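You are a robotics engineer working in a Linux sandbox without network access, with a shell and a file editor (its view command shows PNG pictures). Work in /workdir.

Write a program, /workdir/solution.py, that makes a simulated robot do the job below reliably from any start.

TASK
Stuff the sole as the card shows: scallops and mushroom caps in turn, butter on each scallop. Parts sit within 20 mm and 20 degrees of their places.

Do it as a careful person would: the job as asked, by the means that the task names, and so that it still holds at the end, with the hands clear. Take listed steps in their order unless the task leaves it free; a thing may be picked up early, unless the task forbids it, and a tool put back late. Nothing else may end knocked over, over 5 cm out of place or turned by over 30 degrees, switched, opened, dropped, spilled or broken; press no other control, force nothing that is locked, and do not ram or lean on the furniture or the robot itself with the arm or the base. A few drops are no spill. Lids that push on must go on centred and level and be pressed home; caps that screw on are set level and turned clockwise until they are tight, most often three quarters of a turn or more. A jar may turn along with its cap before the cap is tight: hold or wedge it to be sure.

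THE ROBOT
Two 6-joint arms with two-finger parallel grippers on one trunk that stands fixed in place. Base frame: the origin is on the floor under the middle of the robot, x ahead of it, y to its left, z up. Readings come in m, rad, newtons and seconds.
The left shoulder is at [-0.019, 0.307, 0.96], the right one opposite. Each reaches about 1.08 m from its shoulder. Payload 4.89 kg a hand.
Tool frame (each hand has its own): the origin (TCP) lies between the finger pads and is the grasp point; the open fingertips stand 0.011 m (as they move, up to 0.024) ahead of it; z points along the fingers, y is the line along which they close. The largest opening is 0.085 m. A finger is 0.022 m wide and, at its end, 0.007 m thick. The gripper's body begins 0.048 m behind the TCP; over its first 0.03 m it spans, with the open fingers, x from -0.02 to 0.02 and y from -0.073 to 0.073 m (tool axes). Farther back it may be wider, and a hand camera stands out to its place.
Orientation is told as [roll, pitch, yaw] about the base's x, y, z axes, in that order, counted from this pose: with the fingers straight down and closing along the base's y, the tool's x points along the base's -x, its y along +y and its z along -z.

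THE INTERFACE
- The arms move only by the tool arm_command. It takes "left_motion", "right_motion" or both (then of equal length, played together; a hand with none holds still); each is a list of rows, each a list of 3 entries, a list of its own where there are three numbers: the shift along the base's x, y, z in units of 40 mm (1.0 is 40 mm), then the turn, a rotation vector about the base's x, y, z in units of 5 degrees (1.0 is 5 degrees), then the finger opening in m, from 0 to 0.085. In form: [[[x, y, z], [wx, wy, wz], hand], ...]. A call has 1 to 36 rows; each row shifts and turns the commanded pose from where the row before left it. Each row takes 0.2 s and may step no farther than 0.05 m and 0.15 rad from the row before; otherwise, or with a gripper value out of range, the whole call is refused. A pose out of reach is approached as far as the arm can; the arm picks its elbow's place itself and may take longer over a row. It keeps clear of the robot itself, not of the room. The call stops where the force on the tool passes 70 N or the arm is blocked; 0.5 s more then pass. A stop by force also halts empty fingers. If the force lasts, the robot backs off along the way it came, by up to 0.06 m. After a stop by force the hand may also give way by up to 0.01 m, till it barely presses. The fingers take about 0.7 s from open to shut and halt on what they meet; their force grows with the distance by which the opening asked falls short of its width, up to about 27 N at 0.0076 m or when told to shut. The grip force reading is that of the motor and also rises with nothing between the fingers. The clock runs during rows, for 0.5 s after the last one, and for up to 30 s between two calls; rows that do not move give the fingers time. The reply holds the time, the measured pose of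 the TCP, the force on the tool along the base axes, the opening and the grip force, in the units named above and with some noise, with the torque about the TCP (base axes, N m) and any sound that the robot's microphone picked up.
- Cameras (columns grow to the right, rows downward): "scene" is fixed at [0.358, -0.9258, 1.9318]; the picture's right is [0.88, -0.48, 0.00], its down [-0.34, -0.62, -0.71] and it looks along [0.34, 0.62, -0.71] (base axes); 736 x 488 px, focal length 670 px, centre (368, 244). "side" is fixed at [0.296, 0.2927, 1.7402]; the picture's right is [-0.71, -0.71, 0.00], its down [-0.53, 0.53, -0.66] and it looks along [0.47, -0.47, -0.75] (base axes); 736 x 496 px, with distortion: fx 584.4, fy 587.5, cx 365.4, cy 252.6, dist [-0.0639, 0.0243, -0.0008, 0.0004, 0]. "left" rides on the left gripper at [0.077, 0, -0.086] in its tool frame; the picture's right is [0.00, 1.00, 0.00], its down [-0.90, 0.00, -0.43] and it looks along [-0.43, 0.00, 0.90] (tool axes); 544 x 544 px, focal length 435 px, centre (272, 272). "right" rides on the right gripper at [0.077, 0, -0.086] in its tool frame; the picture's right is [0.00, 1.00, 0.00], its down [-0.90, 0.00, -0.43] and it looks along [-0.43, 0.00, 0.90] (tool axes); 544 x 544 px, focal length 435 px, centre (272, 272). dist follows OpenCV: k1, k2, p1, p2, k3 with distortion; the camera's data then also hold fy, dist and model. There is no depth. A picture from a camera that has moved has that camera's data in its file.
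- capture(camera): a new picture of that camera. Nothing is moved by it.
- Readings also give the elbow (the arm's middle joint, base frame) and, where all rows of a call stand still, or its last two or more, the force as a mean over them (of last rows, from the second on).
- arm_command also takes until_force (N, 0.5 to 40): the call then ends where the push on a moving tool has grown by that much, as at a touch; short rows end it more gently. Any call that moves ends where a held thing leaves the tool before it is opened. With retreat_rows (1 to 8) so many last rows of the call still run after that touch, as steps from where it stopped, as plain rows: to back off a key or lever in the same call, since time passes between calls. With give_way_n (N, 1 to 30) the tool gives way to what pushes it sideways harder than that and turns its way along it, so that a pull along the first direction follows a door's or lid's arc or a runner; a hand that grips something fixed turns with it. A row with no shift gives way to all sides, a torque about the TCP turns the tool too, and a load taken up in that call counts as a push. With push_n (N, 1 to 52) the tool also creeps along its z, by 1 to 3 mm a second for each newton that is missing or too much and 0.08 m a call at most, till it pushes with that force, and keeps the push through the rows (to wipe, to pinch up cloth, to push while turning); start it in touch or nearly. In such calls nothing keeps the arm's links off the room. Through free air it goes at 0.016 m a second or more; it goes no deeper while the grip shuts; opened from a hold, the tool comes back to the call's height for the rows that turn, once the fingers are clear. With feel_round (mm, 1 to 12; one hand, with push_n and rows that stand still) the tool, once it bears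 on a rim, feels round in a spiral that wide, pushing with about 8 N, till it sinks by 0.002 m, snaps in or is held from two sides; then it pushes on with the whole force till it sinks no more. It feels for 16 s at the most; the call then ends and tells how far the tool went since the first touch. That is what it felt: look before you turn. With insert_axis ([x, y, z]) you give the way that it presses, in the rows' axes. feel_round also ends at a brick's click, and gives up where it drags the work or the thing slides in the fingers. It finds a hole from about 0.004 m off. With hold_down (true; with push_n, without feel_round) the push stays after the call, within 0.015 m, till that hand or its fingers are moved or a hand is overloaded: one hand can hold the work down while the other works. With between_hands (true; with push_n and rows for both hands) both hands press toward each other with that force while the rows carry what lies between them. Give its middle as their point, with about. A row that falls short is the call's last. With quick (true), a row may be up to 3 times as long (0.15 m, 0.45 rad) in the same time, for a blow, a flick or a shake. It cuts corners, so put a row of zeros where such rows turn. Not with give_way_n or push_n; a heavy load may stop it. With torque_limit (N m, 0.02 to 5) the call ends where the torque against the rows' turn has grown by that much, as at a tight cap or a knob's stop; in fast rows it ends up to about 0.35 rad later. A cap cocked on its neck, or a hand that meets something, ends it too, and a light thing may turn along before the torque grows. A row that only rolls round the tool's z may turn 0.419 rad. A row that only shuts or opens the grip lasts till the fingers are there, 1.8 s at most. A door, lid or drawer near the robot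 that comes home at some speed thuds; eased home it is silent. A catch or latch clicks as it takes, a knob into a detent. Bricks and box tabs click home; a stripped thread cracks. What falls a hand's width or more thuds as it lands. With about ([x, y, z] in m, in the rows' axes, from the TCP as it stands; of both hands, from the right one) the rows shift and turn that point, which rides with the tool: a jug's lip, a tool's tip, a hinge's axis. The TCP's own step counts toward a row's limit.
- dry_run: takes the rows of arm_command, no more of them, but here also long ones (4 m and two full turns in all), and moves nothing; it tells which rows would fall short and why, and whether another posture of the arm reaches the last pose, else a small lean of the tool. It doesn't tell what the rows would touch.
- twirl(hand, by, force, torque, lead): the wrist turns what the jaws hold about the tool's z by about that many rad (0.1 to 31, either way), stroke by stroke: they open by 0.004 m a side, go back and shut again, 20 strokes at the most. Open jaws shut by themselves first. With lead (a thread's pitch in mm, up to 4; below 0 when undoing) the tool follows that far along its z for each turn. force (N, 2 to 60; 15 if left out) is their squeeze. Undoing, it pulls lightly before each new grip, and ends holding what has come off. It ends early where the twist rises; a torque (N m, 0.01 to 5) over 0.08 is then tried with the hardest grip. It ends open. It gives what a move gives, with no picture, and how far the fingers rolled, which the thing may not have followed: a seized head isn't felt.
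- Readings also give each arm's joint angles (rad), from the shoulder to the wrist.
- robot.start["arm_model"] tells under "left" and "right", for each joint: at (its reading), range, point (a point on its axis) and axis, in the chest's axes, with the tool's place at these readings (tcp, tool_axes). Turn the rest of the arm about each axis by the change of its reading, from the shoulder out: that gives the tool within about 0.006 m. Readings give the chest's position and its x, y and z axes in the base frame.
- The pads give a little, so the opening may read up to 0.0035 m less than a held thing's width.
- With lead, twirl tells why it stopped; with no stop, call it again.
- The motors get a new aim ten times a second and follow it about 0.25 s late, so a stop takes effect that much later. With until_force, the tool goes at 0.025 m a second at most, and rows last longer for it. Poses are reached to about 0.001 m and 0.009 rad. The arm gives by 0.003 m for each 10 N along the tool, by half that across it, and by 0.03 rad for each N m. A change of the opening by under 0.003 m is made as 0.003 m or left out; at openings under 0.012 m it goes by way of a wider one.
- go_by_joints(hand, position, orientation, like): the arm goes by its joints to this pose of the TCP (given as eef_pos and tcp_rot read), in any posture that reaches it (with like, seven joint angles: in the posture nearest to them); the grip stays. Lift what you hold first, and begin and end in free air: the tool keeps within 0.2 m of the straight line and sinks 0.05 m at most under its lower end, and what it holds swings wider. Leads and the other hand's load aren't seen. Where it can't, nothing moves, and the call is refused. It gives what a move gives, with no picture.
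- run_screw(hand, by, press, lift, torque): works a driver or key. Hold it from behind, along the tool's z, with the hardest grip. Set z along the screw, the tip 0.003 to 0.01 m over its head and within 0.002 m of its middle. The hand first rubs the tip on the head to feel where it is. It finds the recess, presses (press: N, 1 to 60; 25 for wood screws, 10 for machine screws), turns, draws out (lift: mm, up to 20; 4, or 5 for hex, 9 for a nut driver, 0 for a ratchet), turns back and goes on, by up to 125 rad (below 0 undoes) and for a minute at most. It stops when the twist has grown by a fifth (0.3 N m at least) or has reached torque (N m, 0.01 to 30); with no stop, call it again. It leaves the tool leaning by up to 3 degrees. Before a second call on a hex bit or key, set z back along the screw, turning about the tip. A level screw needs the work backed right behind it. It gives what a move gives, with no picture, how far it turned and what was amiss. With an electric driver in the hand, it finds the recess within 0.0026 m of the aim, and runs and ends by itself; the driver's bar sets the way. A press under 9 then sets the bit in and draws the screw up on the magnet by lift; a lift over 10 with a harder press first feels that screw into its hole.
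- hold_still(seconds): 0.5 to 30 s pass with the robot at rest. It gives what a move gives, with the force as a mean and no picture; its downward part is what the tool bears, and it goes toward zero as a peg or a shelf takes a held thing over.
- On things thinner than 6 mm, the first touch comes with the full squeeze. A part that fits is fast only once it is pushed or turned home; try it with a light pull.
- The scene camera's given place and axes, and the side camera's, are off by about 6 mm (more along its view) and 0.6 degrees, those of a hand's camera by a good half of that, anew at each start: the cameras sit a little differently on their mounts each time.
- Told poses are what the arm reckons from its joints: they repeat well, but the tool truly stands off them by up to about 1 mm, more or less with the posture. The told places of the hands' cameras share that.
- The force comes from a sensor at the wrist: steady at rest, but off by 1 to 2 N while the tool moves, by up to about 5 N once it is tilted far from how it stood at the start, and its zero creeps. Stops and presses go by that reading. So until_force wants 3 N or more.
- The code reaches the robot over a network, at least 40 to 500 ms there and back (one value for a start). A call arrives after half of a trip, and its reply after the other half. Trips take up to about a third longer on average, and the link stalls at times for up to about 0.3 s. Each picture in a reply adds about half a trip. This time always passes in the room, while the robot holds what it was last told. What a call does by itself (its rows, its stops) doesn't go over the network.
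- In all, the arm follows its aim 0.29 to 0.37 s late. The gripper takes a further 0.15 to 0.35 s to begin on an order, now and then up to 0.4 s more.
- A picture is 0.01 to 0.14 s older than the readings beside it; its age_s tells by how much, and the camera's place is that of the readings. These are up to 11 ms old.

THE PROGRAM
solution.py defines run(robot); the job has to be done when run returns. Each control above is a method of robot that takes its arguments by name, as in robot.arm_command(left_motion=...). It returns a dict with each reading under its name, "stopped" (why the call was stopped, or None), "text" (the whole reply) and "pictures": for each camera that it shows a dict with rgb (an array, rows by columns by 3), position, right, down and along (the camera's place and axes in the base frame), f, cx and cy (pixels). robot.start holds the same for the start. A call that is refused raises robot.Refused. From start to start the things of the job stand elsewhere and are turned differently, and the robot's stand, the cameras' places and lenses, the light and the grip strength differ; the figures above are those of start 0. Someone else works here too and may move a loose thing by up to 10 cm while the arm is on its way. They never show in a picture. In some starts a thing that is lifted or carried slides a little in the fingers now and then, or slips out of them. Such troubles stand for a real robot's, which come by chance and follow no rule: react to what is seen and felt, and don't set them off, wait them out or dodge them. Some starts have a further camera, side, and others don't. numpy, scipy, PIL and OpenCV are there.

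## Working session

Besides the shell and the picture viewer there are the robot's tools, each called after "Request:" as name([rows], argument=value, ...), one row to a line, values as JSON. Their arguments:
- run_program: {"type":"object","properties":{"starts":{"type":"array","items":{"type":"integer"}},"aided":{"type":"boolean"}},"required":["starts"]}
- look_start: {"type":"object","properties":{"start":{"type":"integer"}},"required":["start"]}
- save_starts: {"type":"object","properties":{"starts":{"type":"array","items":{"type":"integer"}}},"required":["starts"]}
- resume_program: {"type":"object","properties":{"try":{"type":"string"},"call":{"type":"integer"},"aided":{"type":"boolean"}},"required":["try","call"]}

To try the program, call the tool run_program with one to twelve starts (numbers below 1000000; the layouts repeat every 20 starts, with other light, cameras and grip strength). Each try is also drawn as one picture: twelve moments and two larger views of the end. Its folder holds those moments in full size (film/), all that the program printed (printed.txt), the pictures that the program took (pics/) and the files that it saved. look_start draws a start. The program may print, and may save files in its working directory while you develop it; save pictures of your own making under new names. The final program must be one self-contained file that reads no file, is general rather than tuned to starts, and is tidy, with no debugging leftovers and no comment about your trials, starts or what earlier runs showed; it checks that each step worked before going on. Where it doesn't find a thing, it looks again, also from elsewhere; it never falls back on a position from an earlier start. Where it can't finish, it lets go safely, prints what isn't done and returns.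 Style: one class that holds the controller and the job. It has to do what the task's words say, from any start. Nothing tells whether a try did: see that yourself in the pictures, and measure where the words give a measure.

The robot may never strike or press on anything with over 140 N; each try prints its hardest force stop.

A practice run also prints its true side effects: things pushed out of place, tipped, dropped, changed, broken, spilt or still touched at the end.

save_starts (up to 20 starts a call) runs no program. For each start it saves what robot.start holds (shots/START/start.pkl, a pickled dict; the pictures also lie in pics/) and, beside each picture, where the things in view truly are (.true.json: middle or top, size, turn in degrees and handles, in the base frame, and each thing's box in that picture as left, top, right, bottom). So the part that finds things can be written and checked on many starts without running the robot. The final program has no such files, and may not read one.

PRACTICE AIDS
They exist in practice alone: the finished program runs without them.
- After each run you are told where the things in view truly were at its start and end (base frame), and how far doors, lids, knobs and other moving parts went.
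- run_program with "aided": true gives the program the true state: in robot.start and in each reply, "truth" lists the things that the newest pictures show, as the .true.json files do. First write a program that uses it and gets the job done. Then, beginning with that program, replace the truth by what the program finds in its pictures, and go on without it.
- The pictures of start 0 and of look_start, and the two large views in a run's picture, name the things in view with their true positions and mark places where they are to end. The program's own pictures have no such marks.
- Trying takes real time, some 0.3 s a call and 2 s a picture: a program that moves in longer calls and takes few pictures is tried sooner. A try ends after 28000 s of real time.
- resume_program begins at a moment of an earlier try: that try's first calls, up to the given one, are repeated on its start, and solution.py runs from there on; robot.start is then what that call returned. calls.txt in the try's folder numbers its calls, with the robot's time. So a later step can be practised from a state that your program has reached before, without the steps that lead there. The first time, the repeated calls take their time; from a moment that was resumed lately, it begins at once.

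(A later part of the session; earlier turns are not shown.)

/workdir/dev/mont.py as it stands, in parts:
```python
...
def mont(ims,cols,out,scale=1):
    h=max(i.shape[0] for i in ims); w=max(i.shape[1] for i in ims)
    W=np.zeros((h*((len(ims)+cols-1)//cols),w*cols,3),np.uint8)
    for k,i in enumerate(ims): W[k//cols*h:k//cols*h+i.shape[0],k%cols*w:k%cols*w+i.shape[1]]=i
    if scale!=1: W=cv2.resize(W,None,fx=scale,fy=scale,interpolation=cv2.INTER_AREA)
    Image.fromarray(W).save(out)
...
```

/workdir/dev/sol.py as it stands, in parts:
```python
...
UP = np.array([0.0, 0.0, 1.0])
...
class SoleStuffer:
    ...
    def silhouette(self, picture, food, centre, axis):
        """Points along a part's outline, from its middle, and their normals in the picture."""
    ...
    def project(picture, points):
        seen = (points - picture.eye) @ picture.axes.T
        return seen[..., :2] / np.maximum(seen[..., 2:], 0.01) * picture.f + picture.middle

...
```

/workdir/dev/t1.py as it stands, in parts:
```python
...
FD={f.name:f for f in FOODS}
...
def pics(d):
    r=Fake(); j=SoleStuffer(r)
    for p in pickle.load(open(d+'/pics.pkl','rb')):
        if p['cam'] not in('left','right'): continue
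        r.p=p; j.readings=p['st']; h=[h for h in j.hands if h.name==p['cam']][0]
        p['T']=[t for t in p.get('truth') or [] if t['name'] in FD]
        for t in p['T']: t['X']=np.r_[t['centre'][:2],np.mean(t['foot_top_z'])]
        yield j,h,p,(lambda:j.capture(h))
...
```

```bash
cd /workdir && wc -l dev/sol.py && cat dev/sol.py | sed -n 1,420p
```

```text
828 dev/sol.py
"""Stuffs a boned sole: scallops and mushroom caps in turn, butter on each scallop.

The hand cameras find the sole by the outline drawn on the recipe card, and the
parts by their colours and silhouettes. Heights are felt by a light touch. A part
that no single arm can take to its place changes hands by way of the chopping board.

Lengths are in metres and angles in radians, in the base frame, unless stated
otherwise. A pose is [x, y, z, roll, pitch, yaw].
"""
import itertools
from types import SimpleNamespace as Record

import cv2
import numpy as np
from numpy.linalg import norm
from scipy.spatial.transform import Rotation

UP = np.array([0.0, 0.0, 1.0])
LEVEL = np.eye(3)[:2]
FINGERS_DOWN = np.diag([-1.0, 1.0, -1.0])

# profile: (radius, height over the middle) in mm.  hue: (log R/G, log G/B).
# hue_spread: in any direction, and along the way that warm or cold light shifts it.
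# tip_height: fingertips over the part's foot.  hold: grip reading that carries it, N.
SCALLOP = Record(
    name="scallop", count=3, width=0.034, height=0.021, tip_height=0.003, hold=0.9,
    profile=[(13, -10.5), (15.8, -9.2), (17, -6.5), (17, 6.5), (15.8, 9.2), (13, 10.5)],
    hue=(0.125, 0.125), hue_spread=(0.03, 0.06))
MUSHROOM = Record(
    name="mushroom cap", count=2, width=0.034, height=0.021, tip_height=0.002, hold=0.5,
    profile=[(12, -10.5), (15.5, -7), (17, -2.5), (16, 2), (13, 6.3), (8, 9.3), (0, 10.5)],
    hue=(0.33, 0.26), hue_spread=(0.04, 0.09))
BUTTER = Record(
    name="butter round", count=3, width=0.024, height=0.015, tip_height=0.003, hold=0.5,
    profile=[(12, -7.5), (12, 7.5)],
    hue=(0.07, 0.54), hue_spread=(0.09, 0.09))
FOODS = (SCALLOP, MUSHROOM, BUTTER)

# The card: five places in a row, numbered from the head, and the sole's outline in mm
# with the origin at the middle place and x toward the head.
RECIPE = [(SCALLOP, 1), (MUSHROOM, 2), (SCALLOP, 3), (MUSHROOM, 4), (SCALLOP, 5),
          (BUTTER, 1), (BUTTER, 3), (BUTTER, 5)]
PLACE_PITCH = 0.0386
SOLE_OUTLINE = np.array([
    (186, 0), (186, -17), (174, -34), (161, -50), (150, -57), (137, -60), (124, -56),
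    (105, -60), (88, -64), (83, -70), (86, -77), (87, -84), (75, -88), (56, -86),
    (32, -83), (4, -81), (-17, -78), (-43, -72), (-67, -62), (-90, -50), (-110, -38),
    (-126, -26), (-142, -11), (-157, -7), (-164, 3), (-159, 13), (-144, 9), (-129, 11),
    (-116, 29), (-98, 36), (-75, 42), (-35, 50), (-4, 57), (28, 61), (46, 63), (67, 61),
    (91, 58), (117, 52), (142, 42), (161, 29), (178, 11)]) / 1000
FILLET_ROOM = 0.003     # the row keeps this much off the long fillet, for a finger
POCKET_HEIGHT = 0.010   # the pocket's floor over the board

# The gripper.
WIDE_OPEN = 0.085
CAMERA_PLACE = np.array([0.077, 0.0, -0.086])
CAMERA_VIEW = np.array([-0.431, 0.0, 0.902])
PAD_HALF_WIDTH = 0.011
PAD_THICKNESS = 0.008
PAD_EDGES = [           # (x, y from the pad's face, z) of the open pad's visible edges
    ((-0.006, 0.0, 0.011), (0.006, 0.0, 0.011)),
    ((-0.011, 0.0, -0.020), (-0.011, 0.0, 0.005)),
    ((0.0103, 0.001, 0.0094), (0.0103, 0.0055, 0.0094))]
FINGER_PLAY = 0.008     # opening beyond a part's width while the fingers come down
FINGER_STROKE = 0.0036  # shortest closing stroke that the gripper makes as asked

# Moving: steps are the way gone in one row.
FREE_STEP, CARRY_STEP, WARY_STEP, FEEL_STEP = 0.033, 0.016, 0.0025, 0.0008
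TURN_STEP = 0.12
HOVER, LIFT = 0.055, 0.035
TOUCH_FORCE = 3.0
YAWS = np.radians(np.arange(-110, 111, 10))
PITCHES = np.radians([0, -4, -8, -12, -16])
STEEPEST = np.radians(48)

# Searching: the worktop's rough height, and spots that cover what the arms reach of it.
WORKTOP = 0.88
SWEEP = ([(0.76, y) for y in (-0.3, 0.13, -0.1, 0.4, -0.55)]
         + [(x, y) for x in (0.62, 0.9) for y in (-0.4, -0.15, 0.1, 0.35)])
LYING = [np.array([np.cos(a), np.sin(a), 0.0]) for a in np.radians(np.arange(0, 180, 12))]
TRIES_PER_STEP = 10


class SoleStuffer:
    """The controller and the job."""

    def __init__(self, robot):
        self.robot = robot
        self.readings = robot.start
        self.hands = [self.describe_hand(name) for name in ("right", "left")]
        self.sole = None    # [x, y, z, heading] of the middle place
        self.rests = []     # free spots on the board, the best first
        self.parts = []

    # ------------------------------------------------------------------ the job

    def run(self):
        try:
            self.stuff()
        except (RuntimeError, self.robot.Refused) as trouble:
            print("Cannot go on:", trouble)
        self.withdraw()
        missing = [step for step in RECIPE if not self.occupant(*step)]
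        for food, place in missing:
            print(f"Not done: {food.name} at place {place} from the head.")
        if not missing:
            print("The sole is stuffed as the card shows.")

    def stuff(self):
        """Works on the first open step until a look at the whole sole shows none."""
        self.search()
        if self.sole is None:
            raise RuntimeError("the sole is nowhere to be seen")
        self.inspect()
        tries = [0] * len(RECIPE)
        inspected = False
        while True:
            due = [i for i, step in enumerate(RECIPE) if tries[i] < TRIES_PER_STEP
                   and self.seat(*step) is not None and not self.occupant(*step)]
            if due:
                tries[due[0]] += 1 if self.advance(*RECIPE[due[0]]) else TRIES_PER_STEP // 2
            elif inspected:
                return
            else:
                self.inspect()
            inspected = not due

    def advance(self, food, place):
        """Takes a part to its place or toward it. False if there is none to take."""
        if not self.spares(food):
            self.search()
        seat = self.seat(food, place)
        if seat is None or self.occupant(food, place):
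            return True
        plans = [plan for part in self.spares(food) for plan in self.plans(part, seat)]
        if not plans:
            return False
        plan = min(plans, key=lambda plan: plan.cost)
        if self.pick(plan) and self.carry(plan, place):
            self.set_down(plan.hand, plan.spot)
            self.check_part(plan.hand, plan.part)
        if not any(part is plan.part for part in self.parts):
            print(f"Lost sight of a {food.name}; looking for it.")
            self.search(plan.part.centre)
        return True

    def seat(self, food, place):
        """Where the foot of a step's part belongs; None for butter without a scallop."""
        if food is BUTTER:
            scallop = self.occupant(SCALLOP, place)
            return scallop and scallop.centre + UP * SCALLOP.height / 2
        if self.sole is None:
            return None
        return self.on_sole(self.sole, np.array([[(3 - place) * PLACE_PITCH, -FILLET_ROOM]]))[0]

    def occupant(self, food, place):
        """The part that fulfils a step, if any."""
        seat = self.seat(food, place)
        for part in self.parts:
            if seat is not None and part.food is food and part.axis[2]:
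                miss = self.foot(part) - seat
                if norm(miss[:2]) < food.width / 4 and abs(miss[2]) < 0.012:
                    return part
        return None

    def spares(self, food):
        used = [self.occupant(*step) for step in RECIPE]
        return [part for part in self.parts
                if part.food is food and not any(part is other for other in used)]

    def withdraw(self):
        """Sets down whatever is still held and takes both hands clear."""
        for hand in self.hands:
            try:
                if hand.load:
                    self.feel_down(hand, hand.aim[2] - WORKTOP + 0.02, WARY_STEP)
                    self.let_go(hand)
                self.park(hand)
            except (RuntimeError, self.robot.Refused) as trouble:
                print(f"The {hand.name} hand could not withdraw:", trouble)

    # ----------------------------------------------------------------- planning

    def plans(self, part, seat):
        """Ways to move a part: to its seat, or else to a rest on the board."""
        foot, rest = self.foot(part), self.free_rest(part)
        resting = rest is not None and norm((foot - rest)[:2]) < 0.02
        for hand, pitch in itertools.product(self.hands, PITCHES):
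            cost = 30 * norm(foot - seat) + 3 * len(part.bad_yaws) + hand.parked - 8 * pitch
            ways = [(pitch, pitch, seat, 0)] if part.axis[2] else []
            if rest is not None and not resting:
                ways.append((pitch, pitch, rest, 8))
            if rest is not None and not part.axis[2] and pitch < -0.1:
                ways.append((pitch, STEEPEST, rest, 2))
            for pick_pitch, put_pitch, spot, detour in ways:
                pick = self.best_yaw(hand, part, foot, pick_pitch, self.pick_costs(part))
                put = self.best_yaw(hand, part, spot, put_pitch, self.put_costs(spot, put_pitch))
                if pick and put:
                    yield Record(hand=hand, part=part, spot=spot, final=spot is seat, pick=pick,
                                 put=put, cost=cost + detour + pick.cost + put.cost)

    @staticmethod
    def pick_costs(part):
        """Per yaw: shun grips that failed, and take a lying part across its round."""
        costs = np.abs(YAWS)
        for yaw in part.bad_yaws:
            costs += 12 * np.cos(YAWS - yaw) ** 8
        along = np.abs(part.axis[1] * np.cos(YAWS) - part.axis[0] * np.sin(YAWS))
        return costs + 8 * along + 40 * along * np.sqrt(np.abs(1 - along ** 2))

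    def put_costs(self, spot, pitch):
        """Per yaw: close across the sole, and lean a steep hand away from it."""
        if pitch > 0:
            away = np.arctan2(spot[1] - self.sole[1], spot[0] - self.sole[0])
            return np.where(np.cos(YAWS - away) > 0.4, np.abs(YAWS), np.inf)
        return np.abs(np.sin(YAWS - self.sole[3])) + 0.3 * np.abs(YAWS)

    def best_yaw(self, hand, part, spot, pitch, costs):
        """The cheapest yaw that the arm reaches at a spot, with room for the fingers."""
        costs = costs + self.crowding(part, spot)
        for i in np.argsort(costs):
            pose = self.grip_pose(spot + UP * HOVER, pitch, YAWS[i], part.food.width)
            if np.isfinite(costs[i]) and self.reaches(hand, pose):
                return Record(pitch=pitch, yaw=YAWS[i], cost=costs[i])
        return None

    def crowding(self, part, spot, yaws=YAWS):
        """Per yaw: by how many mm other parts intrude on the fingers' room at a spot."""
        total = np.zeros_like(yaws)
        reach = (part.food.width + FINGER_PLAY) / 2 + PAD_THICKNESS
        for other in self.parts:
            dx, dy, dz = other.centre - spot
            if other is not part and dz > -0.004:
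                x = np.abs(dx * np.cos(yaws) + dy * np.sin(yaws)) - PAD_HALF_WIDTH
                y = np.abs(dy * np.cos(yaws) - dx * np.sin(yaws))
                y = np.maximum(y - reach, part.food.width / 2 - y)
                gap = np.hypot(np.maximum(x, 0), np.maximum(y, 0)) - other.food.width / 2
                total += 1000 * np.maximum(0.005 - gap, 0) * np.where(gap < 0.001, 3, 1)
        return total

    def free_rest(self, part):
        others = [other.centre[:2] for other in self.parts if other is not part]
        return next((spot for spot in self.rests
                     if all(norm(spot[:2] - other) > 0.04 for other in others)), None)

    # ----------------------------------------------------------------- handling

    def pick(self, plan):
        """Grips the plan's part. False if it has to be planned anew."""
        hand, part, pitch, yaw = plan.hand, plan.part, plan.pick.pitch, plan.pick.yaw
        across = np.array([-np.sin(yaw), np.cos(yaw), 0.0])
        width = self.span(part, across)
        doubt = 0.0 if part.settled else 0.0045
        opening = width + doubt + FINGER_PLAY

        def over(height):
            return self.grip_pose(np.r_[part.centre[:2], height], pitch, yaw, opening)

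        planned, axis = part.centre, part.axis
        room = self.crowding(part, self.foot(part), np.array([yaw]))[0]
        hand.opening = opening
        self.travel(hand, over(self.foot(part)[2] + HOVER))
        if not self.check_part(hand, part):
            return False
        if (norm((part.centre - planned)[:2]) > 0.015 or abs(axis @ part.axis) < 0.95
                or self.crowding(part, self.foot(part), np.array([yaw]))[0] > room + 8):
            return False

        floor = self.foot(part)[2]
        self.move(hand, over(floor + 0.04), CARRY_STEP)
        touched = self.feel_down(hand, 0.034, WARY_STEP) or self.feel_down(hand, 0.012)
        felt = hand.aim[2] - over(0.0)[2]
        found = self.match(self.capture(hand), part.food, part.centre, [part.axis], 0.004)
        blocked = felt > part.centre[2] - (0.006 if part.food is MUSHROOM else 0.001)
        if found and not blocked:
            if touched and abs(felt - floor) < 0.004:
                part.centre = part.centre + UP * (felt - floor)
            part.centre = self.at_height(found, part.centre[2])
            tips = max(self.foot(part)[2] + part.food.tip_height, felt + 0.0015)
            self.move(hand, self.grip_pose(np.r_[part.centre[:2], tips], pitch, yaw, width), CARRY_STEP)
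            if self.grip(hand, part.food, width, doubt):
                pose = self.measured(hand.name)
                hand.load = Record(part=part, axis=part.axis @ self.tool_axes(pose),
                                   offset=(part.centre - pose[:3]) @ self.tool_axes(pose) * [1, 0, 1])
                return True
            self.set_fingers(hand, opening)
        print(f"No grip on the {part.food.name}; trying anew.")
        if found:
            part.bad_yaws.append(yaw)
        self.move(hand, over(floor + HOVER), CARRY_STEP)
        self.check_part(hand, part)
        return False

    def grip(self, hand, food, width, doubt):
        """Closes a little farther each time until the part is just held: it dents easily."""
        for squeeze in np.r_[np.arange(-doubt, 0.0003 if doubt else 0, 0.0004),
                             np.arange(0.0007, 0.003, 0.0002)]:
            self.set_fingers(hand, width - squeeze + FINGER_STROKE)
            self.set_fingers(hand, width - squeeze)
            force = self.readings[hand.name + "_grasp_force"]
            if force > 0.1 or squeeze > 0:
                self.readings = self.robot.hold_still(seconds=0.5)
                if force + self.readings[hand.name + "_grasp_force"] >= 2 * food.hold:
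                    return True
        return False

    def carry(self, plan, place):
        """Brings the held part over its spot, as that lies by now. False if it slips out."""
        hand, part, put = plan.hand, plan.part, plan.put
        if self.move(hand, self.raised(hand.aim, LIFT), CARRY_STEP / 2) and not self.still_holds(hand):
            return False
        for _ in range(8):
            pose = self.put_pose(hand, plan.spot + UP * (HOVER - 0.004), put.pitch, put.yaw)
            stopped = self.travel(hand, pose)
            picture = self.still_holds(hand)
            if not picture:
                return False
            if stopped:
                continue
            if not plan.final:
                return True
            self.check_seat(hand, picture, part.food, place)
            planned, plan.spot = plan.spot, self.seat(part.food, place)
            if plan.spot is not None and norm(plan.spot - planned) + norm(hand.aim - pose) < 0.02:
                return True
            costs = self.put_costs(planned, put.pitch)
            put = plan.spot is not None and self.best_yaw(hand, part, plan.spot, put.pitch, costs)
            if not put:
                plan.spot, plan.final = self.free_rest(part), False
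                put = plan.spot is not None and self.best_yaw(hand, part, plan.spot, plan.put.pitch, costs)
            if not put:
                break
        raise RuntimeError(f"found no way to set the {part.food.name} down")

    def set_down(self, hand, spot):
        """Lowers the held part until it stands, and lets go."""
        part = hand.load.part
        self.move(hand, self.put_pose(hand, spot + UP * 0.025, *hand.aim[4:]), CARRY_STEP)
        beyond = part.food.tip_height if spot[2] > self.sole[2] + 0.01 else 0.012
        if not self.feel_down(hand, 0.014, WARY_STEP):
            self.feel_down(hand, 0.011 + beyond)
        self.let_go(hand)

    def let_go(self, hand):
        part, pose = hand.load.part, self.measured(hand.name)
        part.centre = pose[:3] + self.tool_axes(pose) @ hand.load.offset
        part.bad_yaws = []
        tipping = pose[4] > 0.3
        self.set_fingers(hand, hand.opening + (0.012 if tipping else 0.005))
        hand.load = None
        self.move(hand, self.raised(hand.aim, 0.025), CARRY_STEP / 2)
        hand.opening = part.food.width + 2 * FINGER_PLAY
        self.move(hand, self.raised(hand.aim, HOVER - 0.028), CARRY_STEP)
        if tipping:
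            self.travel(hand, self.grip_pose(part.centre + UP * HOVER, 0.0, hand.aim[5], hand.opening))

    # ------------------------------------------------------------------- checks

    def still_holds(self, hand):
        """Sees how the part sits in the fingers. Gives the picture, or None if it is gone."""
        load, pose = hand.load, self.measured(hand.name)
        axes, picture = self.tool_axes(pose), self.capture(hand)
        load.part.centre = pose[:3] + axes @ load.offset
        found = self.match(picture, load.part.food, load.part.centre, [axes @ load.axis],
                           0.008, plane=axes.T[::2], least=0.6)
        if found:
            load.offset = load.offset + ((found.centre - load.part.centre) * [1, 1, 0]) @ axes
            return picture
        forces = [self.robot.hold_still(seconds=0.5)[hand.name + "_grasp_force"] for _ in range(4)]
        if np.mean(forces) > 0.3:
            return picture
        print(f"The {load.part.food.name} slipped out of the fingers.")
        self.forget(load.part)
        hand.load = None
        return None

    def check_part(self, hand, part):
        """Measures a part and its neighbours from close above; forgets it if it is gone."""
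        picture = self.capture(hand)
        for other in list(self.parts):
            if other is part:
                found = self.match(picture, part.food, part.centre, [UP] + LYING, 0.012)
                if found:
                    part.centre, part.axis = found.centre, found.axis
                else:
                    self.forget(part)
        return any(other is part for other in self.parts)

    def check_seat(self, hand, picture, food, place):
        """Makes sure that the sole, and for butter the scallop, lie where they did."""
        pose, quality = self.fit_sole(picture, self.sole, free_height=False)
        kept = self.sole_contrast(picture, self.sole[None], 0.004)[0]
        if kept < 0.25 or (quality > kept + 0.15 and norm(pose[:2] - self.sole[:2]) > 0.006):
            print("The sole seems to have moved; looking at it again.")
            self.inspect(hand)
        elif food is BUTTER:
            scallop = self.occupant(SCALLOP, place)
            found = self.match(picture, SCALLOP, scallop.centre, [UP], 0.008, least=0.6)
            if found:
                scallop.centre = self.at_height(found, scallop.centre[2])
            else:
                self.inspect(hand)

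    def inspect(self, hand=None):
        """Looks at the whole sole and at what lies on and around it."""
        for spot in [self.sole[:2]] * 2 + SWEEP:
            picture = self.look(spot, hand)
            if self.find_sole(picture):
                if norm(self.sole[:2] - spot) > 0.04:
                    picture = self.look(self.sole[:2], hand)
                    self.find_sole(picture)
                self.find_parts(picture)
                return
        raise RuntimeError("the sole is nowhere to be seen")

    def search(self, near=None):
        """Looks over the worktop, from the given point outward, until all is found."""
        spots = SWEEP
        if near is not None:
            spots = [near[:2]] + sorted(SWEEP, key=lambda spot: norm(spot - near[:2]))
```

```bash
cd /workdir && cat dev/sol.py | sed -n 420,900p
```

```text
            spots = [near[:2]] + sorted(SWEEP, key=lambda spot: norm(spot - near[:2]))
        for spot in spots:
            picture = self.look(spot)
            if self.sole is None:
                self.find_sole(picture)
            self.find_parts(picture)
            if self.sole is not None and len(self.parts) == len(RECIPE):
                return

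    def forget(self, part):
        self.parts = [other for other in self.parts if other is not part]

    # ------------------------------------------------------------ finding parts

    def find_parts(self, picture):
        """Brings the list of parts up to date with an overview."""
        for part in list(self.parts):
            covered = any(norm(self.foot(other) - part.centre - UP * 0.01) < 0.012 for other in self.parts)
            if not covered and self.in_view(picture, part.centre, 30):
                if not self.match(picture, part.food, part.centre, [part.axis], 0.004, least=0.6):
                    self.forget(part)
        for axes, food in itertools.product(([UP], LYING[::2]), FOODS):
            wanted = food.count - sum(part.food is food for part in self.parts)
            for found in self.sightings(picture, food, axes) if wanted else []:
                if wanted and all(part.food is not food or norm(self.at_height(found, part.centre[2])
                                  - part.centre) > 0.7 * food.width for part in self.parts):
                    wanted -= 1
                    self.parts.append(Record(food=food, centre=found.centre, axis=found.axis,
                                             bad_yaws=[], settled=self.on_tray(picture, found)))

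    def sightings(self, picture, food, axes):
        """Everything in a picture that looks like this food, the best first."""
        level = WORKTOP + 0.015
        seeds = self.ground_grid(picture, level, food.width / 3)
        patch = seeds[:, None] + self.ring(8) * food.width / 6
        likeness = self.likeness(picture, food, patch).mean(-1)
        found = [self.match(picture, food, seeds[i], axes, food.width / 5)
                 for i in np.argsort(-likeness)[:240 // len(axes)] if likeness[i] > 0.25]
        return sorted((one for one in found if one and abs(one.centre[2] - level) < 0.07),
                      key=lambda one: -one.quality)

    def on_tray(self, picture, found):
        """Whether a part stands flat on the blue tray, so that its width is known."""
        around = self.sample(picture.hue, self.project(picture, found.centre + self.ring(24) * 0.023))
        return bool(found.axis[2]) and np.mean(around.sum(-1) < -0.25) > 0.7

    def match(self, picture, food, guess, axes, spread, plane=None, least=0.8):
        """Fits a food's silhouette near a guess, for each of the axes; None if none fits."""
        fits = [self.fit_part(picture, food, guess, axis, spread, plane) for axis in axes]
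        fits = [fit for fit in fits if fit and fit.edge > least and fit.colour > 0.25]
        return max(fits, key=lambda fit: fit.quality + 0.05 * fit.axis[2], default=None)

    def fit_part(self, picture, food, centre, axis, spread, plane):
        ray = centre - picture.eye
        pixels_per_mm = picture.f / norm(ray) / 1000

        def edge(centres, image, gap, softness):
            pixels = self.project(picture, centres[:, None] + rim)
            across, along = (norm(self.sample(image, pixels + gap * way)
                                  - self.sample(image, pixels - gap * way), axis=-1)
                             for way in (normals, normals[:, ::-1] * [1, -1]))
            return np.tanh(np.maximum(across - along, 0) / softness).mean(-1)

        def colour(centres, scales=(0.4, 0.8)):
            points = np.concatenate([rim[::4] * scale for scale in scales])
            return self.likeness(picture, food, centres[:, None] + points).mean(-1)

        def rough(centres):
            return (edge(centres, picture.tones, max(2, 1.5 * pixels_per_mm), 0.15)
                    + 0.4 * colour(centres) - 0.2 * colour(centres, [1.25]))

        rim, normals = self.silhouette(picture, food, centre, axis)
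        ways = LEVEL if plane is None else plane
        centre, score = self.climb(rough, centre, ways * 0.0015, 1, round(spread / 0.0015))
        if score < 0.55:
            return None
        steps = np.vstack([LEVEL, ray * 40]) if plane is None else plane * 1.5
        rim, normals = self.silhouette(picture, food, centre, axis)
        centre, _ = self.climb(lambda c: edge(c, picture.tones, max(1.5, 0.7 * pixels_per_mm), 0.3),
                               centre, steps * 0.0007, 2)
        centre, _ = self.climb(lambda c: edge(c, picture.rgb, 1, 40), centre, steps * 0.0003, 3)
        edges = edge(centre[None], picture.tones, 2, 0.1)[0]
        colours = colour(centre[None])[0]
        return Record(centre=centre, axis=axis, eye=picture.eye, edge=edges, colour=colours,
                      quality=edge(centre[None], picture.rgb, 1.5, 25)[0] + 0.3 * colours)

    def silhouette(self, picture, food, centre, axis):
        """Points along a part's outline, from its middle, and their normals in the picture."""
        turn = Rotation.align_vectors([axis], [UP])[0]
        points = turn.apply(np.concatenate([self.ring(32) * r + UP * z for r, z in food.profile])) / 1000
        pixels = self.project(picture, centre + points)
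        hull = cv2.convexHull(pixels.astype(np.float32), returnPoints=False)[:, 0]
        rim = self.spaced(points[hull], pixels[hull], 48)
        return rim, self.normals(self.project(picture, centre + rim))

    def likeness(self, picture, food, points):
        """How well the colour seen at these points suits a food, from 0 to 1."""
        off = self.sample(picture.hue, self.project(picture, points)) - food.hue
        plain, warm = food.hue_spread
        return np.exp(-(off[..., 0] - off[..., 1]) ** 2 / (4 * plain ** 2)
                      - off.sum(-1) ** 2 / (4 * plain ** 2 + 8 * warm ** 2))

    @staticmethod
    def span(part, way, axis=None):
        """A part's extent along a direction."""
        along = (part.axis if axis is None else axis) @ way
        radii, heights = np.transpose(part.food.profile) / 1000
        round_share = radii * np.sqrt(abs(1 - along ** 2))
        return max(round_share + heights * along) + max(round_share - heights * along)

    def foot(self, part):
        return part.centre - UP * self.span(part, UP) / 2

    @staticmethod
    def at_height(found, height):
        """A sighting's middle, slid along its line of sight to a known height."""
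        ray = found.centre - found.eye
        return found.eye + ray * (height - found.eye[2]) / ray[2]

    # --------------------------------------------------------- finding the sole

    def find_sole(self, picture):
        """Seeks the card's outline, pale on wood, anywhere in an overview."""
        spots = self.ground_grid(picture, WORKTOP + 0.03, 0.015)
        spots = spots[self.sample(picture.wood, self.project(picture, spots[:, None] + self.ring(8) * 0.035)).mean(-1) < 0.4]
        poses = np.array([[*spot, heading] for spot in spots for heading in np.radians(range(-180, 180, 10))])
        if not len(poses):
            return False
        scores = np.concatenate([self.sole_contrast(picture, some, 0.014, 32)
                                 for some in np.array_split(poses, 12)])
        pose, quality = max((self.fit_sole(picture, poses[i]) for i in np.argsort(-scores)[:4]),
                            key=lambda fit: fit[1])
        if quality < 0.5:
            return False
        if self.sole is None or not any(self.occupant(*step) for step in RECIPE) or (
                norm(self.on_sole(pose, SOLE_OUTLINE)[:, :2] - self.on_sole(self.sole, SOLE_OUTLINE)[:, :2], axis=1).max() > 0.006):
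            self.sole = pose
            self.find_rests(picture)
        return True

    def fit_sole(self, picture, pose, free_height=True):
        steps = np.diag([1.0, 1.0, 2.0, 7.0])[[0, 1, 2, 3] if free_height else [0, 1, 3]]
        for gap, step, rounds in ((0.008, 0.005, 2), (0.003, 0.002, 2), (0.0015, 0.0006, 2)):
            pose, _ = self.climb(lambda p, gap=gap: self.sole_contrast(picture, p, gap),
                                 pose, steps * step, rounds)
        return pose, self.sole_contrast(picture, pose[None], 0.004)[0]

    def sole_contrast(self, picture, poses, gap, count=128):
        """Per pose: how much more wood is seen just outside the outline than just inside."""
        outline = self.spaced(SOLE_OUTLINE, SOLE_OUTLINE, count)
        inside, outside = (self.on_sole(poses, outline + side * self.normals(outline)) for side in (gap, -gap))
        seen = self.in_view(picture, outside, 2)
        contrast = (self.sample(picture.wood, self.project(picture, outside))
                    - self.sample(picture.wood, self.project(picture, inside)))
        enough = count * (0.8 if picture.eye[2] > WORKTOP + 0.27 else 0.15)
        return (contrast * seen).sum(-1) / np.maximum(seen.sum(-1), enough)

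    def find_rests(self, picture):
        """Lists spots of bare board, preferring those near both arms."""
        spots = self.ground_grid(picture, self.sole[2] - POCKET_HEIGHT, 0.006)
        disc = np.concatenate([self.ring(24) * radius for radius in (0.015, 0.028, 0.04)])
        bare = self.sample(picture.wood, self.project(picture, spots[:, None] + disc)).mean(-1)
        far = np.max([norm((spots - hand.shoulder)[:, :2], axis=1) for hand in self.hands], axis=0)
        self.rests = [spots[i] for i in np.argsort(2 * far - bare) if bare[i] > 0.7 and far[i] < 0.96]

    @staticmethod
    def on_sole(pose, points):
        """Points of the card's drawing in the base frame, for one pose or many."""
        x, y, z, heading = np.moveaxis(pose, -1, 0)[..., None]
        cos, sin = np.cos(heading), np.sin(heading)
        along, aside = points.T
        return np.stack([x + cos * along - sin * aside, y + sin * along + cos * aside, z + 0 * along], -1)

    # ----------------------------------------------------------------- pictures

    def look(self, spot, hand=None):
        """An overview of a spot of the worktop, from as nearly above as the arm can get."""
        target = np.r_[spot, WORKTOP]
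        hand = hand or min(self.hands, key=lambda h: norm(target - h.shoulder) + 0.02 * h.parked)
        yaw = np.arctan2(*(target - hand.shoulder)[1::-1])
        for pitch in np.radians(range(16, -30, -3)):
            pose = np.r_[target, 0.0, pitch, yaw]
            pose[:3] -= self.tool_axes(pose) @ (CAMERA_PLACE + 0.4 * CAMERA_VIEW)
            if self.reaches(hand, pose, 0.025):
                break
        if not hand.load:
            hand.opening = WIDE_OPEN
        if self.travel(hand, pose):
            self.travel(hand, pose)
        return self.capture(hand)

    def capture(self, hand):
        """A picture of a hand's camera, with its true place and the maps made of it."""
        shot = self.robot.capture(camera=hand.name)["pictures"][hand.name]
        rgb = cv2.GaussianBlur(np.asarray(shot["rgb"], np.float32), (0, 0), 1.2)
        logs = np.log(rgb + 4)
        hue = logs[..., :2] - logs[..., 1:]
        picture = Record(
            rgb=rgb, hue=hue, tones=np.dstack([logs.mean(-1), 2.7 * hue]),
            wood=np.clip((hue.sum(-1) - 0.2) / 0.25, 0, 1),
            eye=np.array(shot["position"]), axes=np.array([shot["right"], shot["down"], shot["along"]]),
            f=shot["f"], middle=np.array([shot["cx"], shot["cy"]]),
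            opening=self.readings[hand.name + "_opening"])
        if picture.opening > WIDE_OPEN - 0.001:
            self.calibrate(hand, picture)
        picture.eye = picture.eye + hand.mount[:3] @ picture.axes
        picture.axes = Rotation.from_rotvec(UP * hand.mount[3]).as_matrix() @ picture.axes
        return picture

    def calibrate(self, hand, picture):
        """Learns the camera's shift and roll on its mount from the open fingers' edges."""
        pose = self.measured(hand.name)
        points, normals = [], []
        for side, (start, end) in itertools.product((1, -1), PAD_EDGES):
            edge = (np.linspace(start, end, 12) + [0, picture.opening / 2, 0]) * [1, side, 1]
            edge = pose[:3] + edge @ self.tool_axes(pose).T
            dx, dy = np.diff(self.project(picture, edge[[0, -1]]), axis=0)[0]
            points.append((edge - picture.eye) @ picture.axes.T)
            normals += [side * np.array([dy, -dx]) / np.hypot(dx, dy)] * len(edge)
        points, normals = np.concatenate(points), np.array(normals)

        def contrast(mounts, image, gap):
            seen = points - mounts[:, None, :3]
            seen += mounts[:, None, 3:] * np.cross(UP, seen)
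            pixels = seen[..., :2] / seen[..., 2:] * picture.f + picture.middle
            return np.tanh(self.sample(image, pixels + gap * normals)
                           - self.sample(image, pixels - gap * normals)).mean(-1)

        grey = picture.rgb.mean(-1) / 200
        shade = np.log(grey + 0.04) / 0.6
        steps = np.diag([0.001, 0.001, 0.0016, 0.008])
        mount, _ = self.climb(lambda m: contrast(m, shade, 5), np.zeros(4), steps[:3] * 1.4, 1, 8)
        mount, quality = self.climb(lambda m: contrast(m, shade, 3), mount, steps, 2)
        if quality > hand.mount_quality:
            hand.mount, _ = self.climb(lambda m: contrast(m, grey, 1), mount, steps * 0.3, 4)
            hand.mount_quality = quality

    @staticmethod
    def project(picture, points):
        seen = (points - picture.eye) @ picture.axes.T
        return seen[..., :2] / np.maximum(seen[..., 2:], 0.01) * picture.f + picture.middle

    def in_view(self, picture, points, margin):
        """Whether points lie so many pixels inside the picture and clear of the fingers."""
        x, y = np.moveaxis(self.project(picture, points) - picture.middle, -1, 0)
        between = picture.f * (0.31 if picture.opening > 0.08 else 0.0)
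        clear = (y < 0.12 * picture.f - margin) | (np.abs(x) < between - margin)
        return clear & (np.abs(x) < picture.middle[0] - margin) & (np.abs(y) < picture.middle[1] - margin)

    def ground_grid(self, picture, height, pitch):
        """The points of a level grid that a picture shows."""
        ticks = np.arange(-0.5, 0.5, pitch)
        x, y = np.meshgrid(picture.eye[0] + ticks, picture.eye[1] + ticks)
        points = np.c_[x.ravel(), y.ravel(), np.full(x.size, height)]
        return points[self.in_view(picture, points, 12)]

    @staticmethod
    def sample(image, pixels):
        """An image's values at pixel places given in an array of any shape."""
        flat = pixels.reshape(-1, 2).astype(np.float32) - 0.5
        table = np.resize(flat, (len(flat) // 1024 + 1, 1024, 2))
        values = cv2.remap(image, table, None, cv2.INTER_LINEAR, borderMode=cv2.BORDER_REPLICATE)
        return values.reshape(-1, *image.shape[2:])[:len(flat)].reshape(pixels.shape[:-1] + image.shape[2:])

    @staticmethod
    def climb(score, start, steps, rounds, extent=2):
        """Maximises a score on a grid of the steps that is halved each round."""
        grid = np.array(list(itertools.product(range(-extent, extent + 1), repeat=len(steps)))) @ steps
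        for level in range(rounds):
            trials = start + grid / 2 ** level
            scores = score(trials)
            start = trials[scores.argmax()]
        return start, scores.max()

    @staticmethod
    def ring(count):
        angles = np.arange(count) * 2 * np.pi / count
        return np.c_[np.cos(angles), np.sin(angles), np.zeros(count)]

    @staticmethod
    def spaced(points, trace, count):
        """Points of a closed line, evenly spaced along its trace."""
        lengths = np.r_[0, np.cumsum(norm(np.roll(trace, -1, 0) - trace, axis=1))]
        marks = np.arange(count) * lengths[-1] / count
        return np.transpose([np.interp(marks, lengths, np.r_[column, column[0]]) for column in points.T])

    @staticmethod
    def normals(trace):
        dx, dy = (np.roll(trace, -1, 0) - np.roll(trace, 1, 0)).T
        return np.c_[dy, -dx] / np.hypot(dx, dy)[:, None]

    # --------------------------------------------------------------------- arms

    def describe_hand(self, name):
        model = self.robot.start["arm_model"][name]
        points, axes = np.array(model["point"]), np.array(model["axis"])
        return Record(
            name=name, aim=self.measured(name), opening=WIDE_OPEN, load=None, parked=False,
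            mount=np.zeros(4), mount_quality=0.4,
            shoulder=points[0] + self.readings["chest position"],
            offset=(points[5] - points[0]) @ axes[1],
            length=sum(norm(np.cross(points[b] - points[a], axes[1])) for a, b in ((1, 3), (3, 4))),
            wrist=norm(np.cross(points[6] - points[5], axes[6])),
            tool=abs((model["tcp"] - points[5]) @ axes[6]))

    def reaches(self, hand, pose, slack=0.008):
        """Whether the arm gets to a pose with its elbow still a little bent."""
        fingers = self.tool_axes(pose)[:, 2]
        wrist = pose[:3] - hand.tool * fingers - hand.shoulder
        swing = np.arctan2(wrist[1], wrist[0]) - np.arcsin(hand.offset / max(norm(wrist[:2]), 0.2))
        hinge = np.array([-np.sin(swing), np.cos(swing), 0.0])
        link = np.cross(fingers, hinge)
        return norm(wrist - hand.offset * hinge - hand.wrist * link / norm(link)) < hand.length - slack

    def measured(self, name):
        return np.r_[self.readings[name + "_eef_pos"], self.readings[name + "_tcp_rot"]]

    @staticmethod
    def tool_axes(pose):
        return Rotation.from_euler("xyz", pose[3:]).as_matrix() @ FINGERS_DOWN

    @staticmethod
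    def raised(pose, height):
        return pose + np.r_[UP * height, 0, 0, 0]

    def grip_pose(self, spot, pitch, yaw, opening):
        """The pose at which the fingertips stand on both sides of a spot, at its height."""
        pose = np.r_[spot, 0.0, pitch, yaw]
        finger_length = np.sqrt(0.0575 ** 2 - (opening / 2 - 0.005) ** 2) - 0.0333
        pose[:3] += UP * 0.0075 * abs(np.sin(pitch)) - self.tool_axes(pose)[:, 2] * finger_length
        return pose

    def put_pose(self, hand, spot, pitch, yaw):
        """The pose at which the held part's lowest point is at a spot."""
        pose, load = np.r_[spot, 0.0, pitch, yaw], hand.load
        axes = self.tool_axes(pose)
        pose[:3] += UP * self.span(load.part, UP, axes @ load.axis) / 2 - axes @ load.offset
        return pose

    def park(self, hand):
        if not hand.parked:
            self.glide(hand, np.r_[hand.shoulder + [0.45, 0.0, 0.2], 0, 0, 0])
            hand.parked = True

    def travel(self, hand, pose):
        """Goes to a pose, with the other arm out of the way. True if a load cut it short."""
        for other in self.hands:
            if other is not hand:
                self.park(other)
        hand.parked = False
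        return self.glide(hand, pose)

    def glide(self, hand, pose):
        """Goes straight to a pose, but for an arch over the sole and its stuffing."""
        path = self.line(hand.aim, pose, CARRY_STEP if hand.load else FREE_STEP)
        if self.sole is not None:
            def away(point):
                return norm(path[:, :2] - point[:2], axis=1)
            arch = self.sole[2] + 0.075 - 0.3 * np.maximum(away(self.sole) - 0.13, 0)
            ramps = np.minimum(hand.aim[2] + away(hand.aim), pose[2] + away(pose))
            path[:, 2] = np.maximum(path[:, 2], np.minimum(arch, ramps))
        stopped = self.follow(hand, [*path, pose])
        if not stopped and norm(hand.aim[:3] - pose[:3]) > 0.01:
            stopped = self.move(hand, pose, CARRY_STEP)
        if stopped and not hand.load and norm(hand.aim[:3] - pose[:3]) > 0.01:
            if "left the tool" not in stopped:
                raise RuntimeError(f"the {hand.name} arm was held up: {stopped}")
            return self.glide(hand, pose)
        return stopped

    def move(self, hand, pose, step):
        return self.follow(hand, [*self.line(hand.aim, pose, step), pose])

    def feel_down(self, hand, depth, step=FEEL_STEP):
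        """Sinks by at most this depth. True if the hand touched something."""
        start = hand.aim
        stopped = self.follow(hand, self.line(start, self.raised(start, -depth), step),
                              until_force=TOUCH_FORCE)
        if stopped and "row's line" in stopped:
            hand.aim = self.raised(start, hand.aim[2] - start[2])
        return bool(stopped)

    def set_fingers(self, hand, opening):
        hand.opening = opening
        self.follow(hand, [hand.aim])

    @staticmethod
    def line(start, end, step):
        count = max(norm(end[:3] - start[:3]) / step, norm(end[3:] - start[3:]) / TURN_STEP)
        return np.linspace(start, end, int(count) + 2)[1:]

    def follow(self, hand, poses, **options):
        """Sends a hand through poses, one to a row. Gives why it was stopped, or None."""
        rows = []
        for last, pose in zip([hand.aim, *poses], poses):
            turn = Rotation.from_matrix(self.tool_axes(pose) @ self.tool_axes(last).T)
            rows.append([((pose - last)[:3] / 0.04).tolist(),
                         (turn.as_rotvec(degrees=True) / 5).tolist(), float(hand.opening)])
        for first in range(0, len(rows), 36):
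            self.readings = self.robot.arm_command(**{hand.name + "_motion": rows[first:first + 36]}, **options)
            hand.aim, reached = poses[:first + 36][-1], self.measured(hand.name)
            if self.readings["stopped"] or norm(reached[:3] - hand.aim[:3]) > 0.004:
                hand.aim = reached
                break
        return self.readings["stopped"]


def run(robot):
    SoleStuffer(robot).run()
```

```bash
cd /workdir && cat dev/t1.py; cat dev/mont.py; cat dev/summ.sh; ls dev runs shots 2>/dev/null | head -100
```

```text
import sys,pickle,glob,time,numpy as np,cv2
import sol
from sol import *
from mont import mont
START=pickle.load(open('../shots/0/start.pkl','rb'))
FD={f.name:f for f in FOODS}
np.set_printoptions(precision=2,suppress=True,linewidth=200)
class Fake:
    start=START; Refused=ValueError
    def capture(s,camera): return {'pictures':{camera:s.p}}
def pics(d):
    r=Fake(); j=SoleStuffer(r)
    for p in pickle.load(open(d+'/pics.pkl','rb')):
        if p['cam'] not in('left','right'): continue
        r.p=p; j.readings=p['st']; h=[h for h in j.hands if h.name==p['cam']][0]
        p['T']=[t for t in p.get('truth') or [] if t['name'] in FD]
        for t in p['T']: t['X']=np.r_[t['centre'][:2],np.mean(t['foot_top_z'])]
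        yield j,h,p,(lambda:j.capture(h))
if __name__=='__main__':
    S={}
    for d in sorted(glob.glob('../runs/00[789]_*')):
        for j,h,p,cap in pics(d):
            tag=p['tag'].rstrip('01234567'); pic=cap()
            I=[int(p['tag'][-1])] if tag!=p['tag'] else range(8) if (tag,p['cam'])==('over','right') else [1,3,5,6,7] if tag=='final' else []
            for i in I:
                t=p['T'][i]; f=FD[t['name']]; X=t['X']
                u=j.project(pic,X)
                if u.min()<20 or u.max()>524 or tag in('near','lost'): continue
                ax=j.tool_axes(j.measured(h.name))
                if tag=='carry': r=j.match(pic,f,X+ax@(np.random.uniform(-1,1,3)*[.004,0,.004]),[UP],.008,plane=ax.T[::2],least=.6)
                elif tag=='down': r=j.match(pic,f,X+np.random.uniform(-1,1,3)*.002,[UP],.004,least=.5)
                else: r=j.match(pic,f,X+np.random.uniform(-1,1,3)*[.006,.006,.008],[UP]+LYING*(tag in('hover','placed','tipped')),.012)
                if not r or not r.axis[2] or norm(j.at_height(r,X[2])-X)>.004: print(d,p['tag'],t['tilt'],r and (r.axis,(r.centre-X)*1000,r.edge)); continue
                S.setdefault((tag,f.name[0]),[]).append(np.r_[(j.at_height(r,X[2])-X)@ax[:,:2]*1000,(r.centre-X)[2]*1000,r.edge,r.colour])
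    for k,v in sorted(S.items()): v=np.array(v); print(k,len(v),'mean',v.mean(0),'sd',v.std(0)[:3],'min',v.min(0)[3:])
import sys,pickle,numpy as np,cv2
from PIL import Image
def mont(ims,cols,out,scale=1):
    h=max(i.shape[0] for i in ims); w=max(i.shape[1] for i in ims)
    W=np.zeros((h*((len(ims)+cols-1)//cols),w*cols,3),np.uint8)
    for k,i in enumerate(ims): W[k//cols*h:k//cols*h+i.shape[0],k%cols*w:k%cols*w+i.shape[1]]=i
    if scale!=1: W=cv2.resize(W,None,fx=scale,fy=scale,interpolation=cv2.INTER_AREA)
    Image.fromarray(W).save(out)
if __name__=='__main__':
    P=pickle.load(open(sys.argv[1]+'/pics.pkl','rb'))
    mont([P[i]['rgb'] for i in eval(sys.argv[2])],int(sys.argv[3]),'/tmp/m.png',float(sys.argv[4]) if len(sys.argv)>4 else 1)
for d in "$@"; do echo $d; grep -E 'JUMP|STOP|LOST|SOUND|no plan' $d/log.txt | sed 's/the commanded pose is now the measured one//' | cut -c1-210; grep -E 'pick' $d/log.txt | sed -E "s/.*pick (.).*\[(.*)\]/\1\2/; s/0\.0([23])/\1/g; s/[ ']//g" | tr '\n' ' '; echo; python3 - $d <<'PY'
import sys,re,numpy as np
for l in open(sys.argv[1]+'/log.txt'):
    if 'in hand' in l:
        a,b=eval(l.split('in hand')[1].replace(') (','),('))
        if np.linalg.norm(np.subtract(a[0],b[0]))>2 or b[1]>3: print('slide',l.strip())
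PY
done
dev:
a1.py
a2.py
base.py
c1.py
c2.py
card.png
e1.py
e2.py
e3.py
e4.py
fish.png
geo.py
k1.py
mont.py
p1.py
p2.py
sol.py
summ.sh
t1.py

runs:
002_start5
003_start16
004_start16
005_start16
006_start16
006_start3
006_start6
007_start1
007_start14
007_start15
007_start6
008_start107
008_start128
008_start149
008_start170
008_start22
008_start43
008_start64
008_start85
009_start33
009_start36

shots:
0
1
10
11
12
13
14
15
16
17
18
19
2
3
4
5
6
7
8
9
```

```bash
cd /workdir/dev && cat > t2.py <<'EOF'
from t1 import *
ims=[]
for d in sorted(glob.glob('../runs/00[789]_*'))[:8]:
    for j,h,p,cap in pics(d):
        pic=cap()
        if p['tag'] in('hover1','down1'):
            t=p['T'][1]; X=t['X']; f=FD[t['name']]
            rim,n=j.silhouette(pic,f,X,UP)
            u=j.project(pic,X); x0,y0=int(u[0])-100,int(u[1])-100
            c=cv2.resize(np.asarray(p['rgb'])[max(y0,0):y0+200,x0:x0+200],None,fx=2,fy=2,interpolation=cv2.INTER_CUBIC).copy()
            for q in j.project(pic,X+rim): cv2.circle(c,(int((q[0]-x0)*2),int((q[1]-max(y0,0))*2)),1,(255,0,0),-1)
            ims.append(c)
mont(ims[:8],4,'/tmp/m.png')
EOF
python3 t2.py
```

```text
(no output)
```

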